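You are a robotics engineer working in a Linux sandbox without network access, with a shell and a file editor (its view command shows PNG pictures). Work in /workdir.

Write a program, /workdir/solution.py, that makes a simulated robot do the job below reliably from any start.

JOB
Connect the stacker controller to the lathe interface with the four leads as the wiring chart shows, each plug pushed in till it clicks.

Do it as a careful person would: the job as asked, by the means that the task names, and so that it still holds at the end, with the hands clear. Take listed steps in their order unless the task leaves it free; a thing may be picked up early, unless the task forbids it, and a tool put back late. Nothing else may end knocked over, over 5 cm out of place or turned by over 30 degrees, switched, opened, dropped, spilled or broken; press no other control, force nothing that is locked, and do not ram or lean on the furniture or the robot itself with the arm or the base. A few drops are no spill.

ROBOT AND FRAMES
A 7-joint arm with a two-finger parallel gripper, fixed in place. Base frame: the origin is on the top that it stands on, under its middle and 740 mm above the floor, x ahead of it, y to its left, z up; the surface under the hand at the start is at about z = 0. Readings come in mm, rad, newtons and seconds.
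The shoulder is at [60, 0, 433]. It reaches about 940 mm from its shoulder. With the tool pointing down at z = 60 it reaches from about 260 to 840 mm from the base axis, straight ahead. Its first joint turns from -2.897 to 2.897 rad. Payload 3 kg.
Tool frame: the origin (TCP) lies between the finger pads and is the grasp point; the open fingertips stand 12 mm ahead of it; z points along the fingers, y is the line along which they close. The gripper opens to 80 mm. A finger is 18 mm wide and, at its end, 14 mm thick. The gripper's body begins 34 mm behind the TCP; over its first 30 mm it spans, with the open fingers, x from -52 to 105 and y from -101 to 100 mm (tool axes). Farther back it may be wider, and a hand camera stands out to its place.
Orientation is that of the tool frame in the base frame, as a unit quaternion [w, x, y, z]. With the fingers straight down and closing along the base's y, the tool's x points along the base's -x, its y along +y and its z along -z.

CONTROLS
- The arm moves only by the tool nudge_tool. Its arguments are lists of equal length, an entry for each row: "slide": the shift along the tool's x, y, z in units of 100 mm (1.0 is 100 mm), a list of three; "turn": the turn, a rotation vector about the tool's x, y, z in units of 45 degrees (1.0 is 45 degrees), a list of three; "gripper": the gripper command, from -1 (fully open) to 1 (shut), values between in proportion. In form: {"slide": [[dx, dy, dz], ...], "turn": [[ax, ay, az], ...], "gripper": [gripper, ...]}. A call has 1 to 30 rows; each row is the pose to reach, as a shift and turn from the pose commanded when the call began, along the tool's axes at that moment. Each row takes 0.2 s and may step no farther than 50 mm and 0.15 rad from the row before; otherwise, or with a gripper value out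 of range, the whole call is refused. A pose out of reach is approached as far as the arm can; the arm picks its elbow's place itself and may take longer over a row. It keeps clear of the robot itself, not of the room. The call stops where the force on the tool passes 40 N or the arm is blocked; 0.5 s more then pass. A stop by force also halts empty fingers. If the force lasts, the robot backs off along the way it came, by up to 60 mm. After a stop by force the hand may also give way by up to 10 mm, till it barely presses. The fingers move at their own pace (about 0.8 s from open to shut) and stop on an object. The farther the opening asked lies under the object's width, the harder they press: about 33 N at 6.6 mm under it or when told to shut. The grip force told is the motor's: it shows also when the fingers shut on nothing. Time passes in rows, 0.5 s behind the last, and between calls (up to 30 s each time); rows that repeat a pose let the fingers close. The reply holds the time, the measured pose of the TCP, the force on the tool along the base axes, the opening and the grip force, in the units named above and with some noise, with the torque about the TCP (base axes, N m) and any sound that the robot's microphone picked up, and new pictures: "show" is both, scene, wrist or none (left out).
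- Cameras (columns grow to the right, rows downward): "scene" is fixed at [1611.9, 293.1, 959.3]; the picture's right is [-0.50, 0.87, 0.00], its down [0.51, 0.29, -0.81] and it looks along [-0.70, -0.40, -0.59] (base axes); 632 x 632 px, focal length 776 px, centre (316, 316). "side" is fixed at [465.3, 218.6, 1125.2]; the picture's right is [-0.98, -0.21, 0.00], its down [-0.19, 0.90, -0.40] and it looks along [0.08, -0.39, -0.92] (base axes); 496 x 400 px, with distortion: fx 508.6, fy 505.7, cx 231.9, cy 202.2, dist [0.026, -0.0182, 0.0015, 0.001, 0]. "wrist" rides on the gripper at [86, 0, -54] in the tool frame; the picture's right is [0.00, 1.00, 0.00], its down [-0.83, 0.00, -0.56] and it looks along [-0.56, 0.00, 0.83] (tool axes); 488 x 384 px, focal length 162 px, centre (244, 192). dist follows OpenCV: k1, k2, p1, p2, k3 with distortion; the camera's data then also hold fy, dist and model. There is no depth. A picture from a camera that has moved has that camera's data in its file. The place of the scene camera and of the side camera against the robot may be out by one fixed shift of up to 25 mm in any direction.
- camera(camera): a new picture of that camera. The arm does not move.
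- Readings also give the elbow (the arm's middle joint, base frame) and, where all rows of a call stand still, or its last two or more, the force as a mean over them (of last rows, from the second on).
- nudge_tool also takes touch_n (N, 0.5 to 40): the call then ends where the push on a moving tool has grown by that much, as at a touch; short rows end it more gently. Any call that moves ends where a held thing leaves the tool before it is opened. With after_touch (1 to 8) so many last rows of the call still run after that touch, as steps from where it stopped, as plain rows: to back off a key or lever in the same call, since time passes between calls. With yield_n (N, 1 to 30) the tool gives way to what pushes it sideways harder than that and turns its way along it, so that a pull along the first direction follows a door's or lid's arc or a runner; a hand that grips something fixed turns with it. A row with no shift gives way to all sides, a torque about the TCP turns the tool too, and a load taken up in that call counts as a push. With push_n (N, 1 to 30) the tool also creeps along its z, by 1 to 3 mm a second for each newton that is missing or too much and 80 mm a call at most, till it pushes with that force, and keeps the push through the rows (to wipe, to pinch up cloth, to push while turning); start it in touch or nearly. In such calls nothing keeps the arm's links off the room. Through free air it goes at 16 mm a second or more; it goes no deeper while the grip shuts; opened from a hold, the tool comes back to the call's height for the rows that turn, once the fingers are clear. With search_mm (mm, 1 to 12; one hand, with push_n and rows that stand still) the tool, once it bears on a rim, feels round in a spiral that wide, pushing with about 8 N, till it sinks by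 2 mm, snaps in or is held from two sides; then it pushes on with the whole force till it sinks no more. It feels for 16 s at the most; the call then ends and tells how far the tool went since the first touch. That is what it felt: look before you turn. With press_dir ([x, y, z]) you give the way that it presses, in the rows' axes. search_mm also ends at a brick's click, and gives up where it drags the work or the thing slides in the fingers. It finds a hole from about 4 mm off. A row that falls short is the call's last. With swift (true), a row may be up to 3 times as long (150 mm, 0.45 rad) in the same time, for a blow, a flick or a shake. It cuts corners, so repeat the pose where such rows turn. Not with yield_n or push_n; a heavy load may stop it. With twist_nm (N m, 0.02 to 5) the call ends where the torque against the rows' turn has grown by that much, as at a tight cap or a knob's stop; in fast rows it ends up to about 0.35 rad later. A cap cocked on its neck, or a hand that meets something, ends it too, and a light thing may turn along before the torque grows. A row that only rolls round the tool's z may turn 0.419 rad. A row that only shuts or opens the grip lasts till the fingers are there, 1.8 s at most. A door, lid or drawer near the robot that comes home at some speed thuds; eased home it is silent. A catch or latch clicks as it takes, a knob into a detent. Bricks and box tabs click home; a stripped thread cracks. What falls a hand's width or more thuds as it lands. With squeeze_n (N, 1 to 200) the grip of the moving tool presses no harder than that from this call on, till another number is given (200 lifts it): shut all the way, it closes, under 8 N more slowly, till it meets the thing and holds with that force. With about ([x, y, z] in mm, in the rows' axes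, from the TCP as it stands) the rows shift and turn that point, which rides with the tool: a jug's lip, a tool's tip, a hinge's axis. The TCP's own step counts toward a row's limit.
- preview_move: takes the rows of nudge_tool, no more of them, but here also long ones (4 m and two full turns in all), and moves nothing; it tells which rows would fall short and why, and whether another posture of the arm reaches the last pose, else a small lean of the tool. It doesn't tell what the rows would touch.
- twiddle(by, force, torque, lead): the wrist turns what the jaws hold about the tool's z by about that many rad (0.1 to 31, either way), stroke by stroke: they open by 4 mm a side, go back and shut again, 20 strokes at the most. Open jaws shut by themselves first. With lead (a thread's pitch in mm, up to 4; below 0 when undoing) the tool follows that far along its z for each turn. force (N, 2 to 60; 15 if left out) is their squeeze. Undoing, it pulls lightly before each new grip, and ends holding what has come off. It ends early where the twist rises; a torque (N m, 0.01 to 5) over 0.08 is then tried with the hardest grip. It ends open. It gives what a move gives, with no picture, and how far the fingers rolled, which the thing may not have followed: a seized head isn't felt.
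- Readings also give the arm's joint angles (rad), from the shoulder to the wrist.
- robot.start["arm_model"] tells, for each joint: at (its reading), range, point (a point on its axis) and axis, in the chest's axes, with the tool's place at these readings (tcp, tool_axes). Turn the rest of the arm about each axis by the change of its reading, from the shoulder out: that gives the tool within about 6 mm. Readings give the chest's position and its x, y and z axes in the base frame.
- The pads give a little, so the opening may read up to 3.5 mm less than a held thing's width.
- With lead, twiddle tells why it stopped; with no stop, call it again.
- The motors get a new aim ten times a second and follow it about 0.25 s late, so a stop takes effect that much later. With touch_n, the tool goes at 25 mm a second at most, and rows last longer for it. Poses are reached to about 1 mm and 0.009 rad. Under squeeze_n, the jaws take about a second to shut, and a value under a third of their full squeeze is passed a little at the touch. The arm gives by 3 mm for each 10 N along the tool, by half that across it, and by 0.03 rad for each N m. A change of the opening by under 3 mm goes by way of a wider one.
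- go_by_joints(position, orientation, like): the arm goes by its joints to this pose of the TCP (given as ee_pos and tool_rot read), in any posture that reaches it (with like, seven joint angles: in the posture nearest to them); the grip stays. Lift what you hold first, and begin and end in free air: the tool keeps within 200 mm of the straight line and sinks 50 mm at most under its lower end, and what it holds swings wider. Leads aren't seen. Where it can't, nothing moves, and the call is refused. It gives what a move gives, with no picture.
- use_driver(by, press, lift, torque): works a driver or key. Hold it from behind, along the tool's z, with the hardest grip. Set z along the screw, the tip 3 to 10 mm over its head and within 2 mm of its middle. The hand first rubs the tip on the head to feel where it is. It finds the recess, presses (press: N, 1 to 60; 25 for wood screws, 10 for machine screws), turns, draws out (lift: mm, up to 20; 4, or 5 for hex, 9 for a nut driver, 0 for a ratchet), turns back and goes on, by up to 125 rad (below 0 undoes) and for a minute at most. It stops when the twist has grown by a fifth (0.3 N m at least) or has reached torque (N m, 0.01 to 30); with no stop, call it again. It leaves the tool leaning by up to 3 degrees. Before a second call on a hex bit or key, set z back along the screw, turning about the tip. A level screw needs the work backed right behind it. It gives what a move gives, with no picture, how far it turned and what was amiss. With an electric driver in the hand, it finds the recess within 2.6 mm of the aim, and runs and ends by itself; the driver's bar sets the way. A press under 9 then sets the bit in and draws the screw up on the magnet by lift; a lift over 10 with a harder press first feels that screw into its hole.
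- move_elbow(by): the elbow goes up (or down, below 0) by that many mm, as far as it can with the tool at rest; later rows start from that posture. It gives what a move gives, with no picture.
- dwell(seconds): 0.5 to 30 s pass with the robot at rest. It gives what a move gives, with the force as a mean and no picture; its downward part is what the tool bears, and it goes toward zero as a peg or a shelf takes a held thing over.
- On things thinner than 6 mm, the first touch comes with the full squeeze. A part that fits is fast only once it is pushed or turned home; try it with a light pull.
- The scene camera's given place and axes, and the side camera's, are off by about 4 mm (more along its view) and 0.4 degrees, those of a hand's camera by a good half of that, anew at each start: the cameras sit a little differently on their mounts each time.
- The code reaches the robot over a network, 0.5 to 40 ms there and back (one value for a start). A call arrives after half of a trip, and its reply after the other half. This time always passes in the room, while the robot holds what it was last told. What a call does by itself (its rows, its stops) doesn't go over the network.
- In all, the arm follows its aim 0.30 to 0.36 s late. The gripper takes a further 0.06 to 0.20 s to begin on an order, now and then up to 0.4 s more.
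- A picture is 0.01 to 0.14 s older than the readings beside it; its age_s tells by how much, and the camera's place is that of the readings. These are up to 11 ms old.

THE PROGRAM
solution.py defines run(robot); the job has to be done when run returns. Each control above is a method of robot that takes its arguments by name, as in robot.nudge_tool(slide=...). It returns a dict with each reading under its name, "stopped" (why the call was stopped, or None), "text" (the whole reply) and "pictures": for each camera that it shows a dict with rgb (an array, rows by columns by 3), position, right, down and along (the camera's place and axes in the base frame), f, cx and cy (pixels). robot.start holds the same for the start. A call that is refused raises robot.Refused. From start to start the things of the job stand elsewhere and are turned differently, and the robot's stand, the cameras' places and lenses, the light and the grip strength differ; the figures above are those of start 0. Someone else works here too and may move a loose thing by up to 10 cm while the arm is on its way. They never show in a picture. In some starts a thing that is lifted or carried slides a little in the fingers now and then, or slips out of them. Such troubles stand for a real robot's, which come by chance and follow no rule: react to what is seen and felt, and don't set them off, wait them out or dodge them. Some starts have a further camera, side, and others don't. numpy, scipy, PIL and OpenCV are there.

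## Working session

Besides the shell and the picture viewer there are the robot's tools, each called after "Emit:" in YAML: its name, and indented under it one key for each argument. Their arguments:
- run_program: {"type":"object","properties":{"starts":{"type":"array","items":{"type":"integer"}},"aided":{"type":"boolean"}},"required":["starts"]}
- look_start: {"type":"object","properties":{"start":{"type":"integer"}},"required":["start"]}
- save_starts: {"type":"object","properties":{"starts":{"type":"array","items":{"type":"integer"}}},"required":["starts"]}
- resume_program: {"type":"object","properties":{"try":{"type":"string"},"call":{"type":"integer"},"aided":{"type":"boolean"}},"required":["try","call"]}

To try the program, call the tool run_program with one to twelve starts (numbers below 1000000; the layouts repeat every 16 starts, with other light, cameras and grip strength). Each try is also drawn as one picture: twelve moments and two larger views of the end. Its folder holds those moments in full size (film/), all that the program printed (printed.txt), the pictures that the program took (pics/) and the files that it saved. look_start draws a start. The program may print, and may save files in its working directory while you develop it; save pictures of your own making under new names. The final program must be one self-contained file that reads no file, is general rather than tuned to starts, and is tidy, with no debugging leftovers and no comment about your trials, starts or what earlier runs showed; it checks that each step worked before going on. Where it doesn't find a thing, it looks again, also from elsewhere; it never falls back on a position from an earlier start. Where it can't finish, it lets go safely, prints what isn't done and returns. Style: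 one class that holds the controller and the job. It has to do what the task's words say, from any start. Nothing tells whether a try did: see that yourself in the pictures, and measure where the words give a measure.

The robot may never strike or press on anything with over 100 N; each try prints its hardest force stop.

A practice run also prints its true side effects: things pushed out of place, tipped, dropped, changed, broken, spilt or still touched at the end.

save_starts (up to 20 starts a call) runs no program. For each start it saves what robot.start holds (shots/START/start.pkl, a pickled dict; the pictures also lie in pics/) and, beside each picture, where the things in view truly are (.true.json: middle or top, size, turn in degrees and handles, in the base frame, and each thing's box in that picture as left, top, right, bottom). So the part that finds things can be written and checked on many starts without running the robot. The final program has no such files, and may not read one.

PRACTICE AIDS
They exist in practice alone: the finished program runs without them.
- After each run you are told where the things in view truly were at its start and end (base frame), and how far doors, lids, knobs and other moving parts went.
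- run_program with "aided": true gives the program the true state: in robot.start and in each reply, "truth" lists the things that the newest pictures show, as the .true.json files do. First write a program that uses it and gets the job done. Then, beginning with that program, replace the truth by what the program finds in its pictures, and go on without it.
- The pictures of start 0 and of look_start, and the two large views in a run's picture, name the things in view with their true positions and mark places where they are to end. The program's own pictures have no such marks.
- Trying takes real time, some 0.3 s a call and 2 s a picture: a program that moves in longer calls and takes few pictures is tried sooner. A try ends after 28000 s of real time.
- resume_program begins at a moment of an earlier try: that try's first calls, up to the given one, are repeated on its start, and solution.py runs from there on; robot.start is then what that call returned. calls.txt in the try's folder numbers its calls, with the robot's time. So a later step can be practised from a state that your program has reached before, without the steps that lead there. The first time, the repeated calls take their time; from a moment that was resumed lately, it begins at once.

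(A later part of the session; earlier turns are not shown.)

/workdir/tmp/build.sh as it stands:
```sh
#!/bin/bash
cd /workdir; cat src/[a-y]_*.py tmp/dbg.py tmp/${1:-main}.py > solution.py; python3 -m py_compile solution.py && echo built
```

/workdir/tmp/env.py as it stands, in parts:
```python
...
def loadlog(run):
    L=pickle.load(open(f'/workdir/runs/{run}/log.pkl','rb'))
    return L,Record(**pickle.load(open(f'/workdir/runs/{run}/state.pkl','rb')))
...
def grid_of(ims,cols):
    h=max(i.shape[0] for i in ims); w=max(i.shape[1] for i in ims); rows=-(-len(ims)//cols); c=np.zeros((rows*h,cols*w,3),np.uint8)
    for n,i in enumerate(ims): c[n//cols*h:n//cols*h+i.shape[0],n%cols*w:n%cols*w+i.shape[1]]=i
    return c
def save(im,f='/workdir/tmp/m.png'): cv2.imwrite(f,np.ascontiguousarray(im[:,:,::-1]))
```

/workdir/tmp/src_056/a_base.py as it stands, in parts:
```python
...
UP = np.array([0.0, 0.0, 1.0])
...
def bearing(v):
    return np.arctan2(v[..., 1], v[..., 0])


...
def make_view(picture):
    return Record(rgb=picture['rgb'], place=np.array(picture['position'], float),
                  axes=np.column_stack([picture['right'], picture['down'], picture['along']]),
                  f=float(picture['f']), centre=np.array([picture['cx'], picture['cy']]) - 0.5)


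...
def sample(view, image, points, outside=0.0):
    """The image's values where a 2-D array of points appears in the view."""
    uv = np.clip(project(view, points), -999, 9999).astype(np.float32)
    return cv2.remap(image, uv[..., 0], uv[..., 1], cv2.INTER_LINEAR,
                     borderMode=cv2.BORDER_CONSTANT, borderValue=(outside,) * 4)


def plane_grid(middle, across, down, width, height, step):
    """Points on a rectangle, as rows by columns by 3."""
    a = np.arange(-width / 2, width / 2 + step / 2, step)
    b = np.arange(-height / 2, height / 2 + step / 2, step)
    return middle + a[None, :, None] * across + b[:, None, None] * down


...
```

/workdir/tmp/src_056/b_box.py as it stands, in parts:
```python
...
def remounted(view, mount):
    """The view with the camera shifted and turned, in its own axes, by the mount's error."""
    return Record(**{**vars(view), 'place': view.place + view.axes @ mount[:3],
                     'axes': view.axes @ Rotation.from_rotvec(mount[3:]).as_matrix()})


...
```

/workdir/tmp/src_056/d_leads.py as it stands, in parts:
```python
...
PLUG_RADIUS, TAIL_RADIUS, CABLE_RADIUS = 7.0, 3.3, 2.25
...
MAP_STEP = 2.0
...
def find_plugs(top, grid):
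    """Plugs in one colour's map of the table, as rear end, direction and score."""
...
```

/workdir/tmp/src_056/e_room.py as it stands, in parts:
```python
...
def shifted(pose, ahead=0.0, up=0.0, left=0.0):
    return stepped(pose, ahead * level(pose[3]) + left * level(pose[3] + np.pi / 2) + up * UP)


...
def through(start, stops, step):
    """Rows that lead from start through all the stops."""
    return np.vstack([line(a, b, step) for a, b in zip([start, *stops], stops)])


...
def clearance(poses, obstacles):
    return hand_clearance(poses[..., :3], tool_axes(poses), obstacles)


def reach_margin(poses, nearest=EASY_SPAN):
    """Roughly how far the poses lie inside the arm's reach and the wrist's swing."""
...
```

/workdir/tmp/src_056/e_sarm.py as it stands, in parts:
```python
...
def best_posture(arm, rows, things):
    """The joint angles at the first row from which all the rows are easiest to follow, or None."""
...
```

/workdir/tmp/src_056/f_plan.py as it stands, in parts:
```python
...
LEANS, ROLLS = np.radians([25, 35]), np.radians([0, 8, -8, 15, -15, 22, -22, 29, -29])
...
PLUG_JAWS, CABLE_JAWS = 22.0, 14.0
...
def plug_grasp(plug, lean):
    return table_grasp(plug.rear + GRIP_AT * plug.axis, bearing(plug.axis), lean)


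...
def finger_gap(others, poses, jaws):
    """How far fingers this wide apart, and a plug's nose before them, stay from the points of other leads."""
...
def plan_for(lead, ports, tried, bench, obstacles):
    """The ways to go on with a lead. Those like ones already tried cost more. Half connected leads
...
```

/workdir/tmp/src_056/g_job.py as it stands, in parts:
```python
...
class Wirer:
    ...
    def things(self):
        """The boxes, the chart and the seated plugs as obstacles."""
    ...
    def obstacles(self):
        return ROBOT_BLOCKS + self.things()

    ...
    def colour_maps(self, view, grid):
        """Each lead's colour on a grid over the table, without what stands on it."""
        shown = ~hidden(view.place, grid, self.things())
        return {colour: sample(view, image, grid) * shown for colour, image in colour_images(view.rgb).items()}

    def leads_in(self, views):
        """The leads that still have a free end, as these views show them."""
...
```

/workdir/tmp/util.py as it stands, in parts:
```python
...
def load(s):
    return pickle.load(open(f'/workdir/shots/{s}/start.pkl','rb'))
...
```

View /workdir/runs/057_start152/film.png

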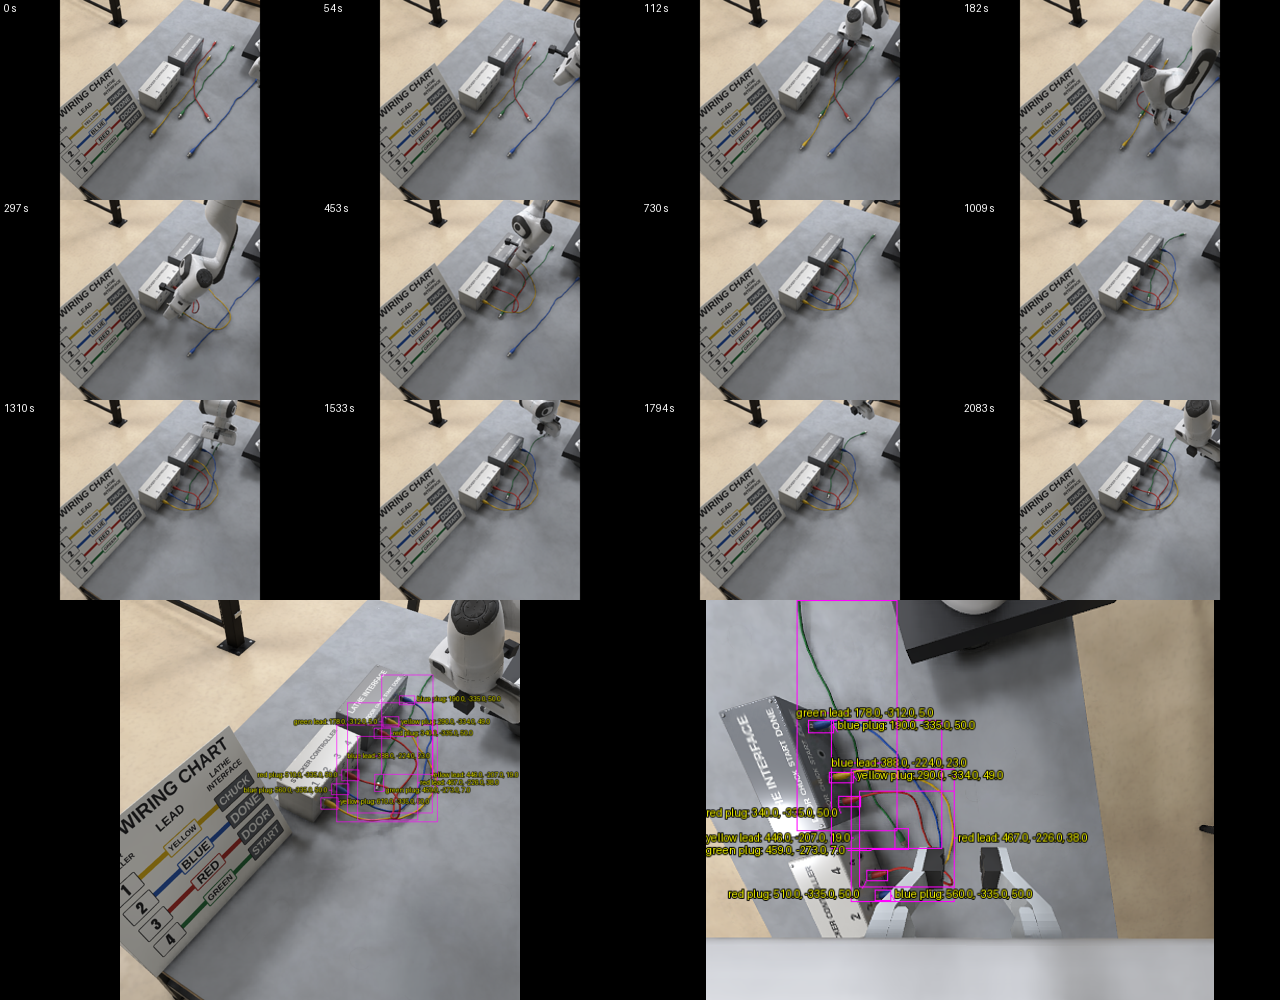

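```bash
cd /workdir; ls runs/057_start152; ls runs/057_start152/pics | wc -l; ls runs/057_start152/film; cat tmp/why.py tmp/maps.py tmp/env.py tmp/dbg.py tmp/main.py; head -c 1500 runs/057_start152/calls.txt
```

```text
calls.txt
film
film.png
pics
printed.txt
solution.py
402
00_0s.png
01_54s.png
02_112s.png
03_182s.png
04_297s.png
05_453s.png
06_730s.png
07_1009s.png
08_1310s.png
09_1533s.png
10_1794s.png
11_2083s.png
exec(open('/workdir/tmp/env.py').read())
# why.py run look_index : replays the planning of one step
def state(run,k):
    L,S=loadlog(run); EV=pickle.load(open(f'/workdir/runs/{run}/ev.pkl','rb'))
    w=Wirer.__new__(Wirer); w.__dict__.update(vars(S))
    i=[i for i,e in enumerate(EV) if e.kind=='look'][k]
    for p in w.ports: p.seated=any(e.kind==p.side and e.colour==p.colour and not e.err for e in EV[:i] if e.kind!='look')
    w.note([x[2] for x in L[:EV[i].pics[-1]] if 'ee_pos' in x[2]][-1])
    return w,[pic(L,j,S.mount) for j in EV[i].pics]
if __name__=='__main__':
    w,views=state(sys.argv[1],int(sys.argv[2])); b=w.bench; obs=w.obstacles()
    uv=lambda p:(round((p[:3]-b.middle)@b.along),round((p[:3]-b.middle)@b.out))
    for l in w.leads_in(views):
        print(l.colour,[(uv(e.rear),round(np.degrees(wrap(bearing(e.axis)-bearing(b.along)))),e.seen,len(e.cable),[round(float(f)) for g in [plug_grasp(e,x) for x in LEANS] for f in (clearance(g,obs),reach_margin(g),finger_gap(l.others,g,PLUG_JAWS))]) for e in l.ends])
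        for p in sorted(plan_for(l,w.ports,[],b,obs),key=lambda p:p.cost)[:int(sys.argv[3]) if len(sys.argv)>3 else 4]:
            above=shifted(p.grasp,up=40); q=best_posture(w.arm,through(above,[above,p.grasp,*p.stops],40),w.things())
            print('   ','C' if p.port else 'S' if p.jaws else 'W',round(p.cost),uv(p.grasp),'lean',round(np.degrees(p.grasp[4])),'->',uv(p.stops[min(2,len(p.stops)-1)]),'roll',round(np.degrees(p.stops[-1,5])),round(p.stops[:,2].max()),None if q is None else q.round(1))
exec(open('/workdir/tmp/env.py').read())
# maps.py run[:a:b] ...   one ortho map per look, with the plan that followed
ims=[]
COL=dict(zip(COLOURS,((255,120,120),(255,255,0),(0,255,0),(120,200,255))))
for arg in sys.argv[1:]:
    run,*r=arg.split(':'); L,S=loadlog(run); EV=pickle.load(open(f'/workdir/runs/{run}/ev.pkl','rb'))
    w=Wirer.__new__(Wirer); w.__dict__.update(vars(S)); w.ports=[]; obs=w.obstacles()
    b=S.bench; n=np.cross(UP,b.along); step=2.8
    grid=plane_grid(b.middle+230*b.out+5*UP-20*b.along,b.along,-n,980,540,step)
    px=lambda q:(int(((np.r_[q[:2],0]-grid[0,0])@b.along)/step),int(((np.r_[q[:2],0]-grid[0,0])@-n)/step))
    looks=[i for i,e in enumerate(EV) if e.kind=='look']
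    for k,i in list(enumerate(looks))[slice(*map(int,r)) if r else slice(None)]:
        e=EV[i]; V=[pic(L,j,S.mount) for j in e.pics[:2]]; d=[np.linalg.norm(grid-v.place,axis=2) for v in V]
        im=np.where((d[0]<d[1])[...,None],sample(V[0],V[0].rgb,grid),sample(V[1],V[1].rgb,grid)).copy()
        m=distance_to(grid,obs)<0; im[m]=im[m]//2
        for c,rear,axis,seen in e.ends: cv2.circle(im,px(rear+62*axis),2,COL[c] if seen else (255,0,255),-1)
        t=''
        if i+1<len(EV) and EV[i+1].kind!='look':
            p=EV[i+1]; pts=[px(q) for q in [p.grasp,*p.stops]]
            cv2.polylines(im,[np.array(pts)],False,(255,255,255),1); cv2.circle(im,pts[0],5,(255,255,255),1)
            if p.pred: cv2.arrowedLine(im,px(p.pred.rear[0]),px(p.pred.rear[0]+53*p.pred.axis[0]),(255,255,255),1,tipLength=.3)
            t=f'{p.colour} {p.kind} c{p.cost:.0f} z{p.stops[:,2].max():.0f}'
            cv2.putText(im,p.err[:50],(3,26),0,.4,(255,150,255),1)
        cv2.putText(im,f'{run.split("start")[1]}.{k} #{e.pics[0]} {t}',(3,12),0,.42,(255,255,0),1); ims.append(im)
save(grid_of(ims,4))
import sys,pickle,time,glob,json,re; sys.path[:0]=['/workdir/tmp']
from util import load,truth,pk
exec(''.join(open(f).read() for f in sorted(glob.glob('/workdir/src/[a-z]_*.py'))))
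np.set_printoptions(suppress=True,precision=2,linewidth=200,legacy='1.25')
def loadlog(run):
    L=pickle.load(open(f'/workdir/runs/{run}/log.pkl','rb'))
    return L,Record(**pickle.load(open(f'/workdir/runs/{run}/state.pkl','rb')))
def pic(L,i,mount=np.zeros(6),cam='wrist'):
    p=dict(L[i][2]['pictures'][cam])
    if isinstance(p['rgb'],bytes): p['rgb']=cv2.imdecode(np.frombuffer(p['rgb'],np.uint8),1)
    v=make_view(p)
    return remounted(v,mount) if cam=='wrist' else v
def grid_of(ims,cols):
    h=max(i.shape[0] for i in ims); w=max(i.shape[1] for i in ims); rows=-(-len(ims)//cols); c=np.zeros((rows*h,cols*w,3),np.uint8)
    for n,i in enumerate(ims): c[n//cols*h:n//cols*h+i.shape[0],n%cols*w:n%cols*w+i.shape[1]]=i
    return c
def save(im,f='/workdir/tmp/m.png'): cv2.imwrite(f,np.ascontiguousarray(im[:,:,::-1]))


# ======== development harness
import pickle as _pk, time as _time, traceback as _tb
np.set_printoptions(suppress=True, precision=1, linewidth=250, legacy='1.25')
_LOG = []
_F = None
def LOG(*a):
    global _F
    if _F is None: _F = open('log.txt', 'w')
    print(*a, file=_F); _F.flush()
class Spy:
    def __init__(s, r): s.r = r; s.start = r.start; s.Refused = r.Refused; s.n = 0; _LOG.append(('start', {}, r.start))
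    def __getattr__(s, name):
        f = getattr(s.r, name)
        def g(**k):
            s.n += 1
            try: o = f(**k)
            except Exception as e:
                LOG('   #%d' % s.n, name, 'EXC', e); raise
            _LOG.append((name, k, o))
            opts = {a: b for a, b in k.items() if a not in ('slide', 'turn', 'gripper', 'position', 'orientation')}
            if 'like' in opts: opts['like'] = np.round(opts['like'], 1).tolist()
            if 'ee_pos' in o:
                LOG('   #%d' % s.n, name[:5], len(k.get('slide', [])), opts or '', 't', o['t'], o['ee_pos'], 'F', o['ft_force'], 'w', o['opening'], 'j', np.round(o['joint angles'], 1), o.get('heard') or '', (o['stopped'] or '')[:70])
            elif name == 'camera': LOG('   #%d' % s.n, name, 'pic', len(_LOG) - 1)
            elif 'every row is in reach' not in o['text']: LOG('   #%d' % s.n, name, o['text'][:300].replace('\n', ' | '))
            return o
        return g
def _fmt(v):
    if isinstance(v, Record):
        return '{' + ' '.join(f'{k}={_fmt(x)}' for k, x in vars(v).items() if k not in ('rgb', 'points', 'axes', 'centre', 'f', 'top', 'grid', 'others', 'cable', 'ports', 'stops', 'own', 'fixed', 'grip')) + '}'
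    if isinstance(v, np.ndarray):
        if v.size == 6: return str(np.r_[v[:3], np.degrees(v[3:])])
        if v.size == 3 and abs(np.linalg.norm(v) - 1) < 1e-6: return '<%.1f,%.1f>' % (np.degrees(bearing(v)), np.degrees(np.arcsin(v[2])))
        return str(v) if v.size < 17 else f'arr{v.shape}'
    if isinstance(v, (float, np.floating)): return '%.2f' % v
    if isinstance(v, (list, tuple)): return '[' + ', '.join(_fmt(x) for x in v[:8]) + ']'
    if isinstance(v, dict): return '{' + ', '.join(f'{k}:{_fmt(x)}' for k, x in v.items()) + '}'
    return str(v)
def _spy(f, name, args=False):
    def g(*a, **k):
        if args: LOG('>', name)
        t = _time.process_time()
        try: r = f(*a, **k)
        except Setback as e:
            LOG('!', name, e); raise
        if r is not None or name == 'fit_plug': LOG('=', name, _fmt(r)[:900], '(%.1fs)' % (_time.process_time() - t))
        return r
    return g
for _n in 'find_work_area find_chart find_row_pair fit_boxes fit_plug best_pairing gap_at'.split():
    if _n in globals(): globals()[_n] = _spy(globals()[_n], _n)
for _n in 'take enter push_home recover see_leads read_chart check_seats press_again'.split():
    if hasattr(Wirer, _n): setattr(Wirer, _n, _spy(getattr(Wirer, _n), _n, True))
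for _n in 'depth_in push_force'.split(): setattr(Wirer, _n, _spy(getattr(Wirer, _n), _n))
_mh = Wirer.measure_held
def _mh2(s, *a, **k):
    r = _mh(s, *a, **k); h = s.held; T = tool_axes(np.array([0, 0, 0, 0, s.pose[4], 0]))
    LOG('  HELD tip', np.round(T @ (h.rear + 53 * h.axis), 2).tolist(), 'rear', np.round(T @ h.rear, 2).tolist()); return r
Wirer.measure_held = _mh2
_EV = []
_co = Wirer.carry_out
def _co2(s, plan):
    other = [e for e in plan.lead.ends if e is not plan.plug]
    pred = towed(other[0], through(plan.grasp, plan.stops, 30)[None]) if other and plan.port else None
    ev = Record(at=len(_LOG), colour=plan.lead.colour, kind=plan.port.side if plan.port else 'shift' if plan.jaws else 'sweep', grasp=plan.grasp, stops=plan.stops, cost=plan.cost, pred=pred, err='', other=other[0].rear if other else None)
    _EV.append(ev); LOG('@ PLAN', len(_EV) - 1, ev.colour, ev.kind, 'cost %.0f' % plan.cost, _fmt(plan.grasp), 'top %.0f' % plan.stops[:, 2].max())
    try: return _co(s, plan)
    except Setback as e:
        ev.err = str(e); LOG('! plan', e); raise
Wirer.carry_out = _co2
_sl = Wirer.see_leads
def _sl2(s):
    n = len(_LOG); r = _sl(s)
    _EV.append(Record(kind='look', pics=[i for i in range(n, len(_LOG)) if _LOG[i][0] == 'camera'], ends=[(l.colour, e.rear, e.axis, e.seen) for l in r for e in l.ends]))
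    return r
Wirer.see_leads = _sl2
def _dump():
    _pk.dump(_EV, open('ev.pkl', 'wb'))
    for _, _, o in _LOG:
        for p in o.get('pictures', {}).values():
            if isinstance(p['rgb'], np.ndarray) and p['rgb'].ndim == 3: p['rgb'] = cv2.imencode('.png', p['rgb'])[1].tobytes()
    _pk.dump(_LOG, open('log.pkl', 'wb'))
def run(robot):
    if 'arm_model' not in robot.start: globals()['arm_of'] = lambda s: None
    t = _time.time(); w = Wirer(Spy(robot))
    try: main(w)
    except Exception:
        LOG(_tb.format_exc()); print(_tb.format_exc()[-200:])
    _pk.dump({k: v for k, v in vars(w).items() if k not in ('robot', 'reply', 'tried', 'survey')}, open('state.pkl', 'wb'))
    _dump(); print('real %.0f' % (_time.time() - t), 'calls', w.robot.n)
_wk = Wirer.work
def _wk2(s):
    try: return _wk(s)
    except Exception:
        LOG(_tb.format_exc()); raise
Wirer.work = _wk2
def main(w):
    globals()['MOST_STEPS'] = 32
    w.run(); print('steps', sum(e.kind == 'look' for e in _EV))
1 16.4 s nudge_tool
2 16.4 s camera
3 18.9 s nudge_tool
4 18.9 s camera
5 24.7 s nudge_tool
6 28.6 s nudge_tool
7 28.6 s camera
8 31.5 s nudge_tool
9 31.5 s camera
10 35.7 s nudge_tool
11 39.8 s nudge_tool
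12 39.8 s camera
13 43.0 s nudge_tool
14 43.0 s camera
15 47.8 s nudge_tool
16 47.8 s camera
17 51.7 s nudge_tool
18 51.7 s camera
19 54.0 s nudge_tool
20 54.0 s camera
21 62.2 s nudge_tool
22 62.2 s camera
23 63.8 s nudge_tool
24 64.8 s nudge_tool
25 68.1 s nudge_tool
26 69.2 s nudge_tool
27 70.7 s nudge_tool
28 79.2 s nudge_tool
29 80.7 s nudge_tool
30 82.2 s nudge_tool
31 84.1 s nudge_tool
32 88.6 s nudge_tool
33 88.6 s camera
34 91.0 s nudge_tool
35 91.0 s camera
36 105.7 s nudge_tool
37 105.7 s camera
38 107.3 s nudge_tool
39 108.4 s nudge_tool
40 111.7 s nudge_tool
41 113.4 s nudge_tool
42 130.9 s nudge_tool
43 131.0 s camera
44 132.5 s nudge_tool
45 133.6 s nudge_tool
46 134.7 s nudge_tool
47 137.4 s nudge_tool
48 140.3 s nudge_tool
49 142.4 s nudge_tool
50 144.1 s nudge_tool
51 145.8 s nudge_tool
52 148.3 s nudge_tool
53 150.2 s nudge_tool
54 150.2 s camera
55 152.5 s nudge_tool
56 152.5 s camera
57 156.3 s nudge_tool
58 156.3 s camera
59 171.5 s nudge_tool
60 175.2 s nudge_tool
61 175.2 s camera
62 176.9 s nudge_tool
63 177.9 s nudge_tool
64 179.1 s nudge_tool
65 182.3 s nudge_tool
66 183.4 s nudge_tool
67 184.9 s nudge_tool
68 191.7 s nudge_tool
69 198.0 s nudge_tool
70 198.0 s camera
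71 199.5 s nudge_tool
72 200.6 s nudge_tool
73 201.7 s nudge_tool
74 204.4 s nud
```

```bash
cd /workdir; tmp/build.sh main
```

```text
built
```

Emit:
run_program:
  starts: [152]

```text
start 152: the program ran to its end; ended at 759 s after 260 calls; force stops 0; side effects: none; picture: runs/058_start152/film.png
truly, at the start (base frame, mm): yellow lead middle [472.0, -287.0, 3.0]; yellow plug middle [756.0, -301.0, 7.0], turned -93.0 degrees; yellow plug middle [189.0, -290.0, 7.0], turned -89.0 degrees; blue lead middle [472.0, -58.0, 3.0]; blue plug middle [752.0, -113.0, 7.0], turned -100.0 degrees; blue plug middle [193.0, -4.0, 7.0], turned -100.0 degrees; red lead middle [327.0, -278.0, 5.0]; red plug middle [552.0, -131.0, 7.0], turned -42.0 degrees; red plug middle [52.0, -314.0, 7.0], turned -88.0 degrees; green lead middle [318.0, -225.0, 3.0]; green plug middle [602.0, -241.0, 7.0], turned -92.0 degrees; green plug middle [34.0, -211.0, 7.0], turned -92.0 degrees
truly, at the end (base frame, mm): yellow lead middle [445.0, -207.0, 20.0]; yellow plug middle [610.0, -334.0, 49.0], turned -95.0 degrees; yellow plug middle [290.0, -335.0, 50.0], turned 19.0 degrees; blue lead middle [387.0, -223.0, 22.0]; blue plug middle [560.0, -335.0, 50.0], turned -16.0 degrees; blue plug middle [190.0, -335.0, 50.0], turned 4.0 degrees; red lead middle [460.0, -235.0, 35.0]; red plug middle [510.0, -335.0, 50.0], turned -180.0 degrees; red plug middle [340.0, -335.0, 50.0], turned 172.0 degrees; green lead middle [348.0, -196.0, 23.0]; green plug middle [460.0, -335.0, 50.0], turned -1.0 degrees; green plug middle [240.0, -335.0, 50.0], turned -23.0 degrees
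Trying again: the fingers landed on something.
All four leads are connected as the chart shows.
steps 12
real 623 calls 260
```

```bash
cd /workdir; cp tmp/final_057.py solution.py; ls runs/057_start152/pics | head -12; ls runs/057_start152/pics | tail -3; cat runs/057_start152/pics/$(ls runs/057_start152/pics | grep json | sed -n 30p); cat tmp/refit.py; cat tmp/util.py; grep -c camera runs/057_start152/calls.txt
```

```text
000_scene.json
000_scene.png
000_side.json
000_side.png
000_wrist.json
000_wrist.png
003_wrist.json
003_wrist.png
005_wrist.json
005_wrist.png
009_wrist.json
009_wrist.png
900_wrist.png
904_wrist.json
904_wrist.png
{"position": [394.7, -209.4, 249.8], "right": [-1.0, -0.0028, -0.0037], "down": [-0.0032, 0.9936, 0.1125], "along": [0.0033, 0.1125, -0.9936], "f": 161.7, "cx": 244.0, "cy": 192.0, "age_s": 0.04}exec(open('/workdir/tmp/env.py').read())
def views_of(run):
    fs=sorted(glob.glob(f'/workdir/runs/{run}/pics/*_wrist.png'))[1:]
    out=[]
    for f in fs[:14]:
        p=json.load(open(f[:-3]+'json')); p['rgb']=cv2.imread(f)[:,:,::-1].copy(); out.append(make_view(p))
    return out
def start_of(run):
    f=f'/workdir/runs/{run}/pics/000_scene.png'; p=json.load(open(f[:-3]+'json')); p['rgb']=cv2.imread(f)[:,:,::-1].copy(); scene=make_view(p)
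    area=find_work_area(scene); side=np.cross(UP,area.along); facing=bearing(side*np.sign(side@(scene.place-area.middle)))
    return area,facing
if __name__=='__main__':
  for run in sys.argv[1:]:
    V=views_of(run); area,way=start_of(run)
    rows=find_row_pair(V[:2],area.middle-150*level(way),way)
    print(run,'far rows',[(r.middle.round(1),round(np.degrees(r.facing),1),round(float(r.score),2)) for r in rows])
    near=find_row_pair(V[2:4],(rows[0].middle+rows[1].middle)/2,way)
    print('   near rows',[(r.middle.round(1),round(np.degrees(r.facing),1),round(float(r.score),2)) for r in near])
    for n in (6,10):
        for name,g in (('far',rows),('near',near)):
            f=fit_boxes(V[2:n],g)
            print('  ',n,name,f and (f.mount[:3].round(1),np.degrees(f.mount[3:]).round(2),[(b.middle.round(1),round(np.degrees(b.facing),1),round(b.pitch,2)) for b in f.boxes],round(f.spread,2)))
import pickle,json,numpy as np,cv2
def load(s):
    return pickle.load(open(f'/workdir/shots/{s}/start.pkl','rb'))
def truth(s):
    out={}
    for c in ['scene','side','wrist']:
        try: t=json.load(open(f'/workdir/shots/{s}/pics/000_{c}.true.json'))
        except: continue
        for th in t['things']:
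            out[(th['name'],tuple(th['centre']))]=th
    return list(out.values())
def proj(p,P):
    P=np.asarray(P,float); d=P-p['position']
    z=d@p['along']; x=d@p['right']/z; y=d@p['down']/z
    if p.get('dist') is not None:
        k1,k2,p1,p2,k3=p['dist']; r2=x*x+y*y; g=1+k1*r2+k2*r2*r2+k3*r2**3
        x,y=x*g+2*p1*x*y+p2*(r2+2*x*x), y*g+p1*(r2+2*y*y)+2*p2*x*y
    return np.stack([p['cx']+p['f']*x,p['cy']+p.get('fy',p['f'])*y],-1)
def ortho(p,z=0,x0=-300,x1=1000,y0=-750,y1=900,res=2):
    xs=np.arange(x0,x1,res); ys=np.arange(y1,y0,-res)
    X,Y=np.meshgrid(xs,ys)
    uv=proj(p,np.stack([X,Y,np.full_like(X,z)],-1)).astype(np.float32)
    return cv2.remap(p['rgb'],uv[...,0]-.5,uv[...,1]-.5,cv2.INTER_LINEAR)
def pk(f,c='wrist'): return pickle.load(open(f,'rb'))['pictures'][c]
def plane(p,o,ex,ey,w,h,res):
    xs=(np.arange(int(w/res))+.5)*res; ys=(np.arange(int(h/res))+.5)*res
    X,Y=np.meshgrid(xs,ys)
    P=np.asarray(o,float)+X[...,None]*np.asarray(ex,float)+Y[...,None]*np.asarray(ey,float)
    uv=proj(p,P).astype(np.float32)
    return cv2.remap(p['rgb'],uv[...,0]-.5,uv[...,1]-.5,cv2.INTER_CUBIC)
def ray(p,u,v):
    d=p['along']+p['right']*(u-p['cx'])/p['f']+p['down']*(v-p['cy'])/p['f']; return d/np.linalg.norm(d)
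def tri(obs):
    A=np.zeros((3,3)); b=np.zeros(3)
    for p,u,v in obs:
        d=ray(p,u,v); M=np.eye(3)-np.outer(d,d); A+=M; b+=M@p['position']
    return np.linalg.solve(A,b)
198
```

```bash
cd /workdir; cat > tmp/rp.py <<'E'
exec(open('/workdir/tmp/env.py').read())
def pics_of(run,mount):
    out={}
    for f in sorted(glob.glob(f'/workdir/runs/{run}/pics/*_wrist.png'))[1:]:
        p=json.load(open(f[:-3]+'json')); p['rgb']=cv2.imread(f)[:,:,::-1].copy(); out[int(f.split('/')[-1].split('_')[0])]=remounted(make_view(p),mount)
    return dict(sorted(out.items()))
def ortho_map(V,b,step=2.8,w=1100):
    n=np.cross(UP,b.along)
    grid=plane_grid(b.middle+200*b.out+5*UP-60*b.along,b.along,-n,w,480,step)
    d=np.argmin([np.linalg.norm(grid-v.place,axis=2) for v in V],axis=0)
    im=np.choose(d[...,None],[sample(v,v.rgb,grid) for v in V]).copy()
    px=lambda q:(int(((np.r_[q[:2],0]-grid[0,0])@b.along)/step),int(((np.r_[q[:2],0]-grid[0,0])@-n)/step))
    return im,px
E
cat > tmp/t1.py <<'E'
exec(open('/workdir/tmp/rp.py').read())
L,S=loadlog('058_start152'); P=pics_of('057_start152',S.mount)
keys=list(P)
print(S.bench)
looks=[(a,b) for a,b in zip(keys,keys[1:]) if abs(P[a].place[2]-P[b].place[2])<6 and P[a].place[2]>280 and np.linalg.norm(P[a].place-P[b].place)>200]
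print(looks)
for k in keys[:80]: print(k,P[k].place.round(),end=' | ')
ims=[]
for a,b in looks[:20]:
    im,px=ortho_map([P[a],P[b]],S.bench); cv2.putText(im,f'{a}',(3,12),0,.42,(255,255,0),1); ims.append(im)
save(grid_of(ims,4))
E
python3 tmp/t1.py
```

```text
namespace(middle=array([ 399.98, -350.8 ,    0.  ]), along=array([ 1., -0.,  0.]), out=array([-0.,  1.,  0.]))
[]
3 [ 362. -238.  241.] | 5 [ 571. -159.  240.] | 9 [ 266. -226.  186.] | 12 [ 540. -223.  186.] | 16 [ 544. -235.  165.] | 18 [ 269. -235.  164.] | 21 [ 800. -233.  271.] | 23 [581. -94. 304.] | 26 [ 422. -136.  305.] | 29 [ 781. -299.  110.] | 43 [580. -93. 304.] | 45 [ 421. -136.  303.] | 48 [   3. -318.  146.] | 56 [ 340. -335.  144.] | 69 [ 420. -136.  304.] | 71 [583. -92. 303.] | 74 [ 579. -232.  249.] | 78 [550. -70. 142.] | 89 [ 511. -338.  145.] | 101 [581. -91. 305.] | 103 [ 422. -137.  305.] | 106 [ 581. -234.  248.] | 109 [ 836. -235.  143.] | 118 [ 614. -338.  145.] | 128 [579. -91. 304.] | 130 [ 421. -137.  304.] | 132 [ 396. -210.  250.] | 134 [ 576. -230.  250.] | 137 [ 359. -283.  140.] | 143 [ 423. -137.  303.] | 145 [582. -92. 305.] | 147 [ 397. -207.  252.] | 149 [ 574. -231.  248.] | 152 [ 368. -255.  109.] | 163 [ 422. -136.  304.] | 165 [580. -91. 306.] | 167 [ 574. -233.  248.] | 169 [ 330. -218.  143.] | 177 [ 291. -338.  147.] | 187 [ 420. -137.  306.] | 189 [582. -92. 304.] | 191 [ 576. -231.  249.] | 194 [ 681. -229.  112.] | 201 [582. -93. 305.] | 203 [ 419. -137.  305.] | 205 [ 577. -230.  250.] | 208 [ 796. -119.  143.] | 216 [ 561. -336.  143.] | 226 [580. -92. 303.] | 228 [ 421. -134.  306.] | 230 [ 576. -232.  248.] | 235 [244. -44. 143.] | 240 [ 190. -337.  146.] | 252 [ 420. -136.  306.] | 254 [582. -93. 303.] | 256 [ 578. -233.  248.] | 259 [ 103. -192.  143.] | 269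 [ 422. -135.  304.] | 271 [582. -94. 304.] | 276 [-139. -409.  250.] | 280 [ -77. -251.  142.] | 285 [ 421. -136.  305.] | 287 [581. -92. 304.] | 291 [-138. -408.  250.] | 296 [ -90. -247.  109.] | 308 [ 421. -137.  304.] | 310 [580. -92. 305.] | 315 [ -92. -432.  249.] | 317 [ -76. -288.  109.] | 330 [ 421. -137.  304.] | 333 [581. -91. 303.] | 335 [ 476. -237.  251.] | 339 [ -72. -439.  250.] | 341 [ -77. -343.  109.] | 354 [ 421. -136.  305.] | 356 [582. -93. 304.] | 358 [ 498. -239.  248.] | 362 [ -63. -441.  249.] | 364 [ -41. -298.  109.] | 377 [ 421. -138.  304.] | Traceback (most recent call last):
  File "/workdir/tmp/t1.py", line 11, in <module>
    save(grid_of(ims,4))
         ~~~~~~~^^^^^^^
  File "<string>", line 14, in grid_of
ValueError: max() iterable argument is empty
```

View /workdir/tmp/m.png

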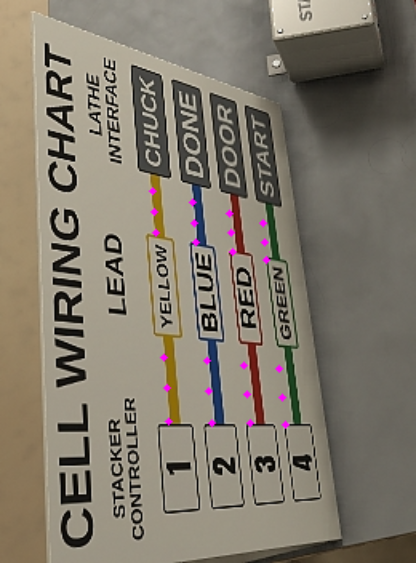

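```bash
cd /workdir; sed -i 's/place)>200\]/place)>140]/; s/^for k in keys\[:80\].*//' tmp/t1.py; python3 tmp/t1.py
```

```text
namespace(middle=array([ 399.98, -350.8 ,    0.  ]), along=array([ 1., -0.,  0.]), out=array([-0.,  1.,  0.]))
[(23, 26), (43, 45), (69, 71), (101, 103), (128, 130), (143, 145), (163, 165), (187, 189), (201, 203), (226, 228), (252, 254), (269, 271), (285, 287), (308, 310), (330, 333), (354, 356), (377, 379), (400, 402), (420, 422), (435, 437), (455, 457), (477, 479), (500, 503), (523, 525), (546, 548), (572, 574), (587, 589), (603, 605), (618, 620), (638, 640), (653, 655), (674, 676), (689, 691), (708, 710), (723, 725), (745, 747), (760, 762), (775, 777), (791, 793), (811, 813), (826, 828), (848, 850), (863, 865), (879, 881), (894, 896)]
```

View /workdir/tmp/m.png

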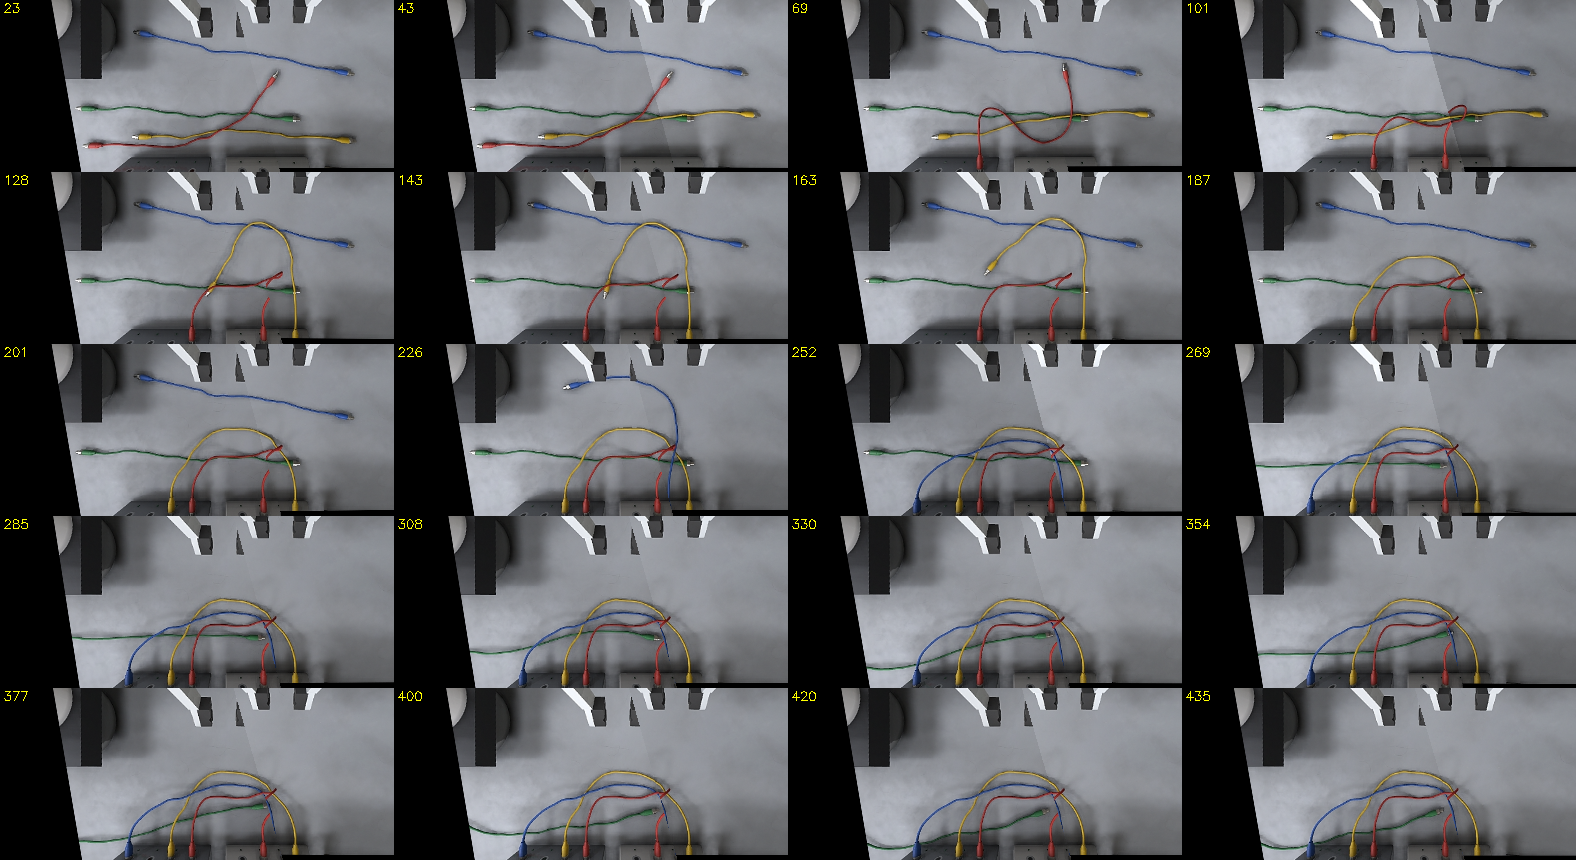

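```bash
cd /workdir; cat > tmp/t2.py <<'E'
exec(open('/workdir/tmp/rp.py').read())
L,S=loadlog('058_start152'); P=pics_of('057_start152',S.mount)
keys=list(P)
print([(k,P[k].place.round().tolist()) for k in keys if 398<k<640])
w=Wirer.__new__(Wirer); w.__dict__.update(vars(S))
for p in w.ports: p.seated=p.colour!='green'
b=w.bench; obs=w.obstacles()
for ks in ([252,254,256],[269,271,276],[285,287,291],[400,402]+[k for k in keys if 402<k<420][:-1],[420,422]+[k for k in keys if 422<k<435][:-1],[572,574]+[k for k in keys if 574<k<587][:-1]):
    print(ks)
    for l in w.leads_in([P[k] for k in ks]):
        print(l.colour,[(e.rear[:2].round(),round(np.degrees(bearing(e.axis))),e.seen,len(e.cable),[round(float(f)) for g in [plug_grasp(e,x) for x in LEANS] for f in (clearance(g,obs),reach_margin(g),finger_gap(l.others,g,PLUG_JAWS))]) for e in l.ends])
        for p in sorted(plan_for(l,w.ports,[],b,obs),key=lambda p:p.cost)[:7]:
            above=shifted(p.grasp,up=40); q=best_posture(w.arm,through(above,[above,p.grasp,*p.stops],40),w.things())
            print('   ','C' if p.port else 'S' if p.jaws else 'W',round(p.cost),p.grasp[:2].round(),'lean',round(np.degrees(p.grasp[4])),'->',p.stops[min(2,len(p.stops)-1)][:2].round(),round(p.stops[:,2].max()),None if q is None else q.round(1))
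E
python3 tmp/t2.py
```

```text
[(400, [420.0, -138.0, 304.0]), (402, [585.0, -91.0, 305.0]), (406, [-90.0, -433.0, 249.0]), (408, [-20.0, -305.0, 109.0]), (420, [421.0, -137.0, 304.0]), (422, [580.0, -91.0, 305.0]), (427, [-74.0, -437.0, 249.0]), (431, [-29.0, -319.0, 150.0]), (435, [424.0, -138.0, 305.0]), (437, [580.0, -92.0, 304.0]), (441, [-68.0, -440.0, 250.0]), (443, [-23.0, -357.0, 108.0]), (455, [421.0, -137.0, 305.0]), (457, [580.0, -91.0, 303.0]), (461, [-76.0, -437.0, 249.0]), (465, [137.0, -352.0, 151.0]), (477, [422.0, -136.0, 304.0]), (479, [582.0, -91.0, 306.0]), (483, [-87.0, -433.0, 249.0]), (487, [137.0, -308.0, 149.0]), (500, [421.0, -139.0, 305.0]), (503, [582.0, -90.0, 303.0]), (507, [-94.0, -431.0, 249.0]), (511, [136.0, -268.0, 143.0]), (523, [421.0, -138.0, 304.0]), (525, [582.0, -92.0, 303.0]), (527, [486.0, -244.0, 251.0]), (532, [-75.0, -479.0, 250.0]), (534, [-69.0, -308.0, 109.0]), (546, [421.0, -137.0, 304.0]), (548, [581.0, -93.0, 304.0]), (550, [490.0, -257.0, 252.0]), (554, [-87.0, -432.0, 250.0]), (558, [153.0, -285.0, 150.0]), (572, [422.0, -136.0, 305.0]), (574, [581.0, -93.0, 304.0]), (578, [-115.0, -421.0, 250.0]), (582, [-78.0, -278.0, 141.0]), (587, [421.0, -137.0, 304.0]), (589, [579.0, -93.0, 305.0]), (594, [-116.0, -421.0, 249.0]), (598, [-78.0, -278.0, 141.0]), (603, [422.0, -136.0, 305.0]), (605, [581.0, -93.0, 304.0]), (609, [-117.0, -421.0, 249.0]), (613, [-82.0, -276.0, 142.0]), (618, [421.0, -138.0, 305.0]), (620, [580.0, -93.0, 305.0]), (624, [-114.0, -422.0, 249.0]), (628, [-106.0, -266.0, 109.0]), (638, [421.0, -137.0, 304.0])]
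[252, 254, 256]
green [(array([  56., -212.]), 180, True, 27, [-19, 35, 58, -19, 47, 58]), (array([ 576., -241.]), 0, True, 27, [0, 13, -2, -1, 13, -2])]
    S 172 [ 175. -210.] lean 0 -> [  98. -288.] 78 [-1.7  0.6  0.3  2.7 -2.2  0.2  1.1]
    S 192 [ 155. -210.] lean 25 -> [  54. -252.] 81 [-1.5  0.5  0.3  2.7 -1.3  0.5  0.4]
    S 216 [ 595. -241.] lean 0 -> [ 733. -184.] 82 [-0.8  0.8  0.3  1.9 -1.   0.5  0.3]
    S 217 [ 595. -241.] lean 0 -> [ 733. -184.] 82 [-0.8  0.8  0.3  1.9 -1.   0.5 -2.8]
    S 277 [ 215. -214.] lean 25 -> [ 243. -186.] 81 [-1.3  0.5  0.3  2.7 -1.4  0.6  0.2]
    S 312 [ 215. -214.] lean 25 -> [ 415. -214.] 81 None
    S 471 [ 497. -227.] lean 35 -> [ 737. -128.] 81 None
[269, 271, 276]
green [(array([ 478., -249.]), 0, True, 27, [1, -6, 4, 1, -6, 4]), (array([  -4., -248.]), 180, True, 27, [17, 57, 58, 17, 64, 58])]
    C 360 [ -23. -248.] lean 25 -> [ 159. -329.] 110 [-2.2  0.5  0.3  2.7 -2.   0.6  0.1]
    C 361 [ -23. -248.] lean 25 -> [436.  34.] 440 None
    C 363 [ -23. -248.] lean 25 -> [ 159. -329.] 180 [-2.2  0.5  0.3  2.7 -2.   0.6  0.1]
    C 364 [ -23. -248.] lean 35 -> [436.  34.] 440 None
    C 365 [ -23. -248.] lean 25 -> [ 171. -398.] 180 [-2.2  0.5  0.3  2.7 -2.   0.6  0.1]
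    C 367 [ -23. -248.] lean 35 -> [ 159. -329.] 110 [-2.1  0.5  0.3  2.7 -1.9  0.8  0.1]
    C 371 [ -23. -248.] lean 35 -> [ 159. -329.] 180 [-2.1  0.5  0.3  2.7 -1.9  0.8  0.1]
[285, 287, 291]
green [(array([ 476., -246.]), -8, True, 27, [0, 20, 3, 1, 20, 3]), (array([ -43., -249.]), -176, False, 27, [14, 62, 58, 13, 65, 58])]
    S 373 [  -3. -247.] lean 0 -> [  12. -284.] 78 [-1.2  0.6 -0.3  2.7  2.2  0.2 -0.4]
    S 373 [  -3. -247.] lean 0 -> [  12. -284.] 78 [-2.5  0.6  0.3  2.7 -2.2  0.2 -0. ]
    S 375 [  17. -248.] lean 0 -> [  32. -285.] 78 [-2.4  0.6  0.3  2.7 -2.2  0.2  0.1]
    S 375 [  17. -248.] lean 0 -> [  32. -285.] 78 [-1.1  0.6 -0.3  2.7  2.2  0.2 -0.3]
    S 377 [  37. -250.] lean 0 -> [  52. -287.] 78 [-1.   0.6 -0.3  2.7  2.2  0.2 -0.2]
    S 377 [  37. -250.] lean 0 -> [  52. -287.] 78 [-2.3  0.6  0.3  2.7 -2.2  0.2  0.2]
    S 380 [  56. -251.] lean 0 -> [  72. -288.] 78 [-2.2  0.6  0.3  2.7 -2.2  0.2  0.3]
[400, 402, 406]
green [(array([ 476., -261.]), 7, True, 27, [-15, -36, 11, -16, -36, 11]), (array([ -26., -278.]), 151, False, 27, [44, 92, 58, 48, 110, 58])]
    S 278 [  10. -298.] lean 0 -> [  10. -338.] 78 [-2.4  0.6  0.3  2.6 -1.9  0.2  0.3]
    S 281 [  26. -308.] lean 0 -> [  26. -348.] 78 [-1.9  0.6  0.3  2.8  0.7 -0.3 -1.7]
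    S 283 [  10. -298.] lean 25 -> [  10. -338.] 81 [-2.1  0.6  0.3  2.6 -1.4  0.6  0.1]
    S 285 [  45. -317.] lean 0 -> [  45. -357.] 78 [-1.8  0.6  0.3  2.8  0.7 -0.3 -1.9]
    S 288 [  64. -321.] lean 0 -> [  64. -361.] 78 [-1.7  0.6  0.3  2.7  0.7 -0.3 -2.1]
    S 292 [  45. -317.] lean 25 -> [  45. -357.] 81 [-2.   0.6  0.3  2.6  1.8  0.3 -0.1]
    S 295 [  64. -321.] lean 35 -> [  64. -361.] 81 [-2.   0.6  0.3  2.6  1.5  0.4  0. ]
[420, 422, 427]
green [(array([ 468., -266.]), 15, True, 27, [-22, -64, 15, -24, -64, 15]), (array([  21., -344.]), 150, True, 27, [33, 144, 58, 17, 166, 58])]
    C 274 [   4. -335.] lean 25 -> [333.  61.] 440 None
    C 281 [   4. -335.] lean 35 -> [333.  61.] 440 [-0.8  0.7 -0.6  2.6 -0.2  0.4 -0.7]
    C 336 [   4. -335.] lean 25 -> [180. -89.] 440 None
    C 342 [   4. -335.] lean 35 -> [180.  -9.] 440 None
    C 342 [   4. -335.] lean 35 -> [180. -89.] 440 None
    C 348 [   4. -335.] lean 25 -> [ 158. -300.] 110 [-2.   0.6  0.3  2.5 -1.3  0.6 -0. ]
    C 351 [   4. -335.] lean 25 -> [ 169. -359.] 180 [-2.   0.6  0.3  2.5 -1.3  0.6 -0. ]
[572, 574, 578]
green [(array([ 460., -269.]), 7, True, 27, [-22, -42, 21, -22, -42, 21]), (array([ -10., -304.]), 157, True, 27, [68, 107, 58, 56, 123, 58])]
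    C 332 [ -27. -297.] lean 35 -> [149. -67.] 440 None
    C 343 [ -27. -297.] lean 25 -> [302.  83.] 440 None
    C 347 [ -27. -297.] lean 35 -> [302.  83.] 440 None
    C 352 [ -27. -297.] lean 25 -> [ 146. -287.] 110 [-2.2  0.6  0.3  2.6 -1.5  0.6  0. ]
    C 355 [ -27. -297.] lean 25 -> [ 156. -346.] 180 [-2.2  0.6  0.3  2.6 -1.5  0.6  0. ]
    C 356 [ -27. -297.] lean 25 -> [264. -10.] 440 None
    C 359 [ -27. -297.] lean 25 -> [  72. -343.] 260 [-1.1  0.6 -0.6  2.7 -1.   0.1 -0.3]
```

```bash
cd /workdir; cat > tmp/t3.py <<'E'
exec(open('/workdir/tmp/rp.py').read())
L,S=loadlog('058_start152'); P=pics_of('057_start152',S.mount)
keys=list(P)
w=Wirer.__new__(Wirer); w.__dict__.update(vars(S))
for p in w.ports: p.seated=p.colour!='green'
bench=w.bench
grid = plane_grid(bench.middle + 220 * bench.out + PLUG_RADIUS * UP, bench.along, np.cross(UP, bench.along), 1300, 680, MAP_STEP)
ims=[]
for k in (269,271,276,280,572,574,578,582):
    m=w.colour_maps(P[k],grid)['green']
    print(k,[(p.rear[:2].round(),round(np.degrees(bearing(p.axis))),round(float(p.score),2)) for p in find_plugs(m,grid)])
    if k in (269,276,572,578):
        ims.append(P[k].rgb); ims.append(cv2.resize(np.dstack([np.clip(m[::-1][150:,:244]*255,0,255).astype(np.uint8)]*3),None,fx=2,fy=2))
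save(grid_of(ims,4))
E
python3 tmp/t3.py
```

```text
269 [(array([ 478., -249.]), 0, 1.19), (array([ 476., -246.]), -8, 1.18), (array([ 495., -248.]), -173, 0.72), (array([  34., -252.]), 180, 0.71), (array([ 390., -245.]), 180, 0.67), (array([  38., -252.]), 180, 0.67)]
271 [(array([ 470., -246.]), -8, 1.13), (array([ 470., -246.]), -8, 1.13), (array([ 252., -243.]), 0, 0.65), (array([ 465., -246.]), 165, 0.63), (array([ 491., -248.]), -173, 0.66)]
276 [(array([  20., -248.]), 15, 0.64), (array([ 106., -249.]), -15, 0.65), (array([ 160., -250.]), 15, 0.65), (array([  98., -249.]), -15, 0.62), (array([  -4., -248.]), 180, 0.77), (array([  20., -248.]), 15, 0.64), (array([   7., -247.]), -165, 0.62)]
280 [(array([ -41., -249.]), 172, 1.18), (array([ -39., -249.]), 172, 1.18), (array([ -57., -243.]), -23, 0.69), (array([  42., -250.]), -8, 0.68)]
572 [(array([ 460., -269.]), 7, 1.21), (array([ 458., -269.]), 7, 1.21), (array([ 368., -291.]), 0, 0.71), (array([ 368., -291.]), 0, 0.71), (array([ 376., -291.]), 0, 0.65), (array([  41., -319.]), 172, 0.74), (array([ 236., -287.]), 7, 0.67), (array([ 475., -269.]), 172, 0.7)]
574 [(array([ 456., -271.]), 7, 1.17), (array([ 456., -271.]), 7, 1.17), (array([ 370., -291.]), 0, 0.68), (array([ 354., -291.]), 180, 0.7), (array([ 458., -271.]), 180, 0.66), (array([ 400., -285.]), -158, 0.67), (array([ 370., -291.]), 0, 0.68)]
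578 [(array([ -10., -304.]), 157, 0.81), (array([ -10., -304.]), 157, 0.81), (array([  48., -322.]), 180, 0.7), (array([  19., -317.]), -23, 0.72), (array([  19., -317.]), -23, 0.72), (array([ 140., -309.]), 0, 0.66), (array([ 142., -309.]), 180, 0.62)]
582 [(array([ -44., -290.]), 157, 1.19), (array([ -44., -290.]), 157, 1.19), (array([  32., -320.]), -8, 0.66)]
```

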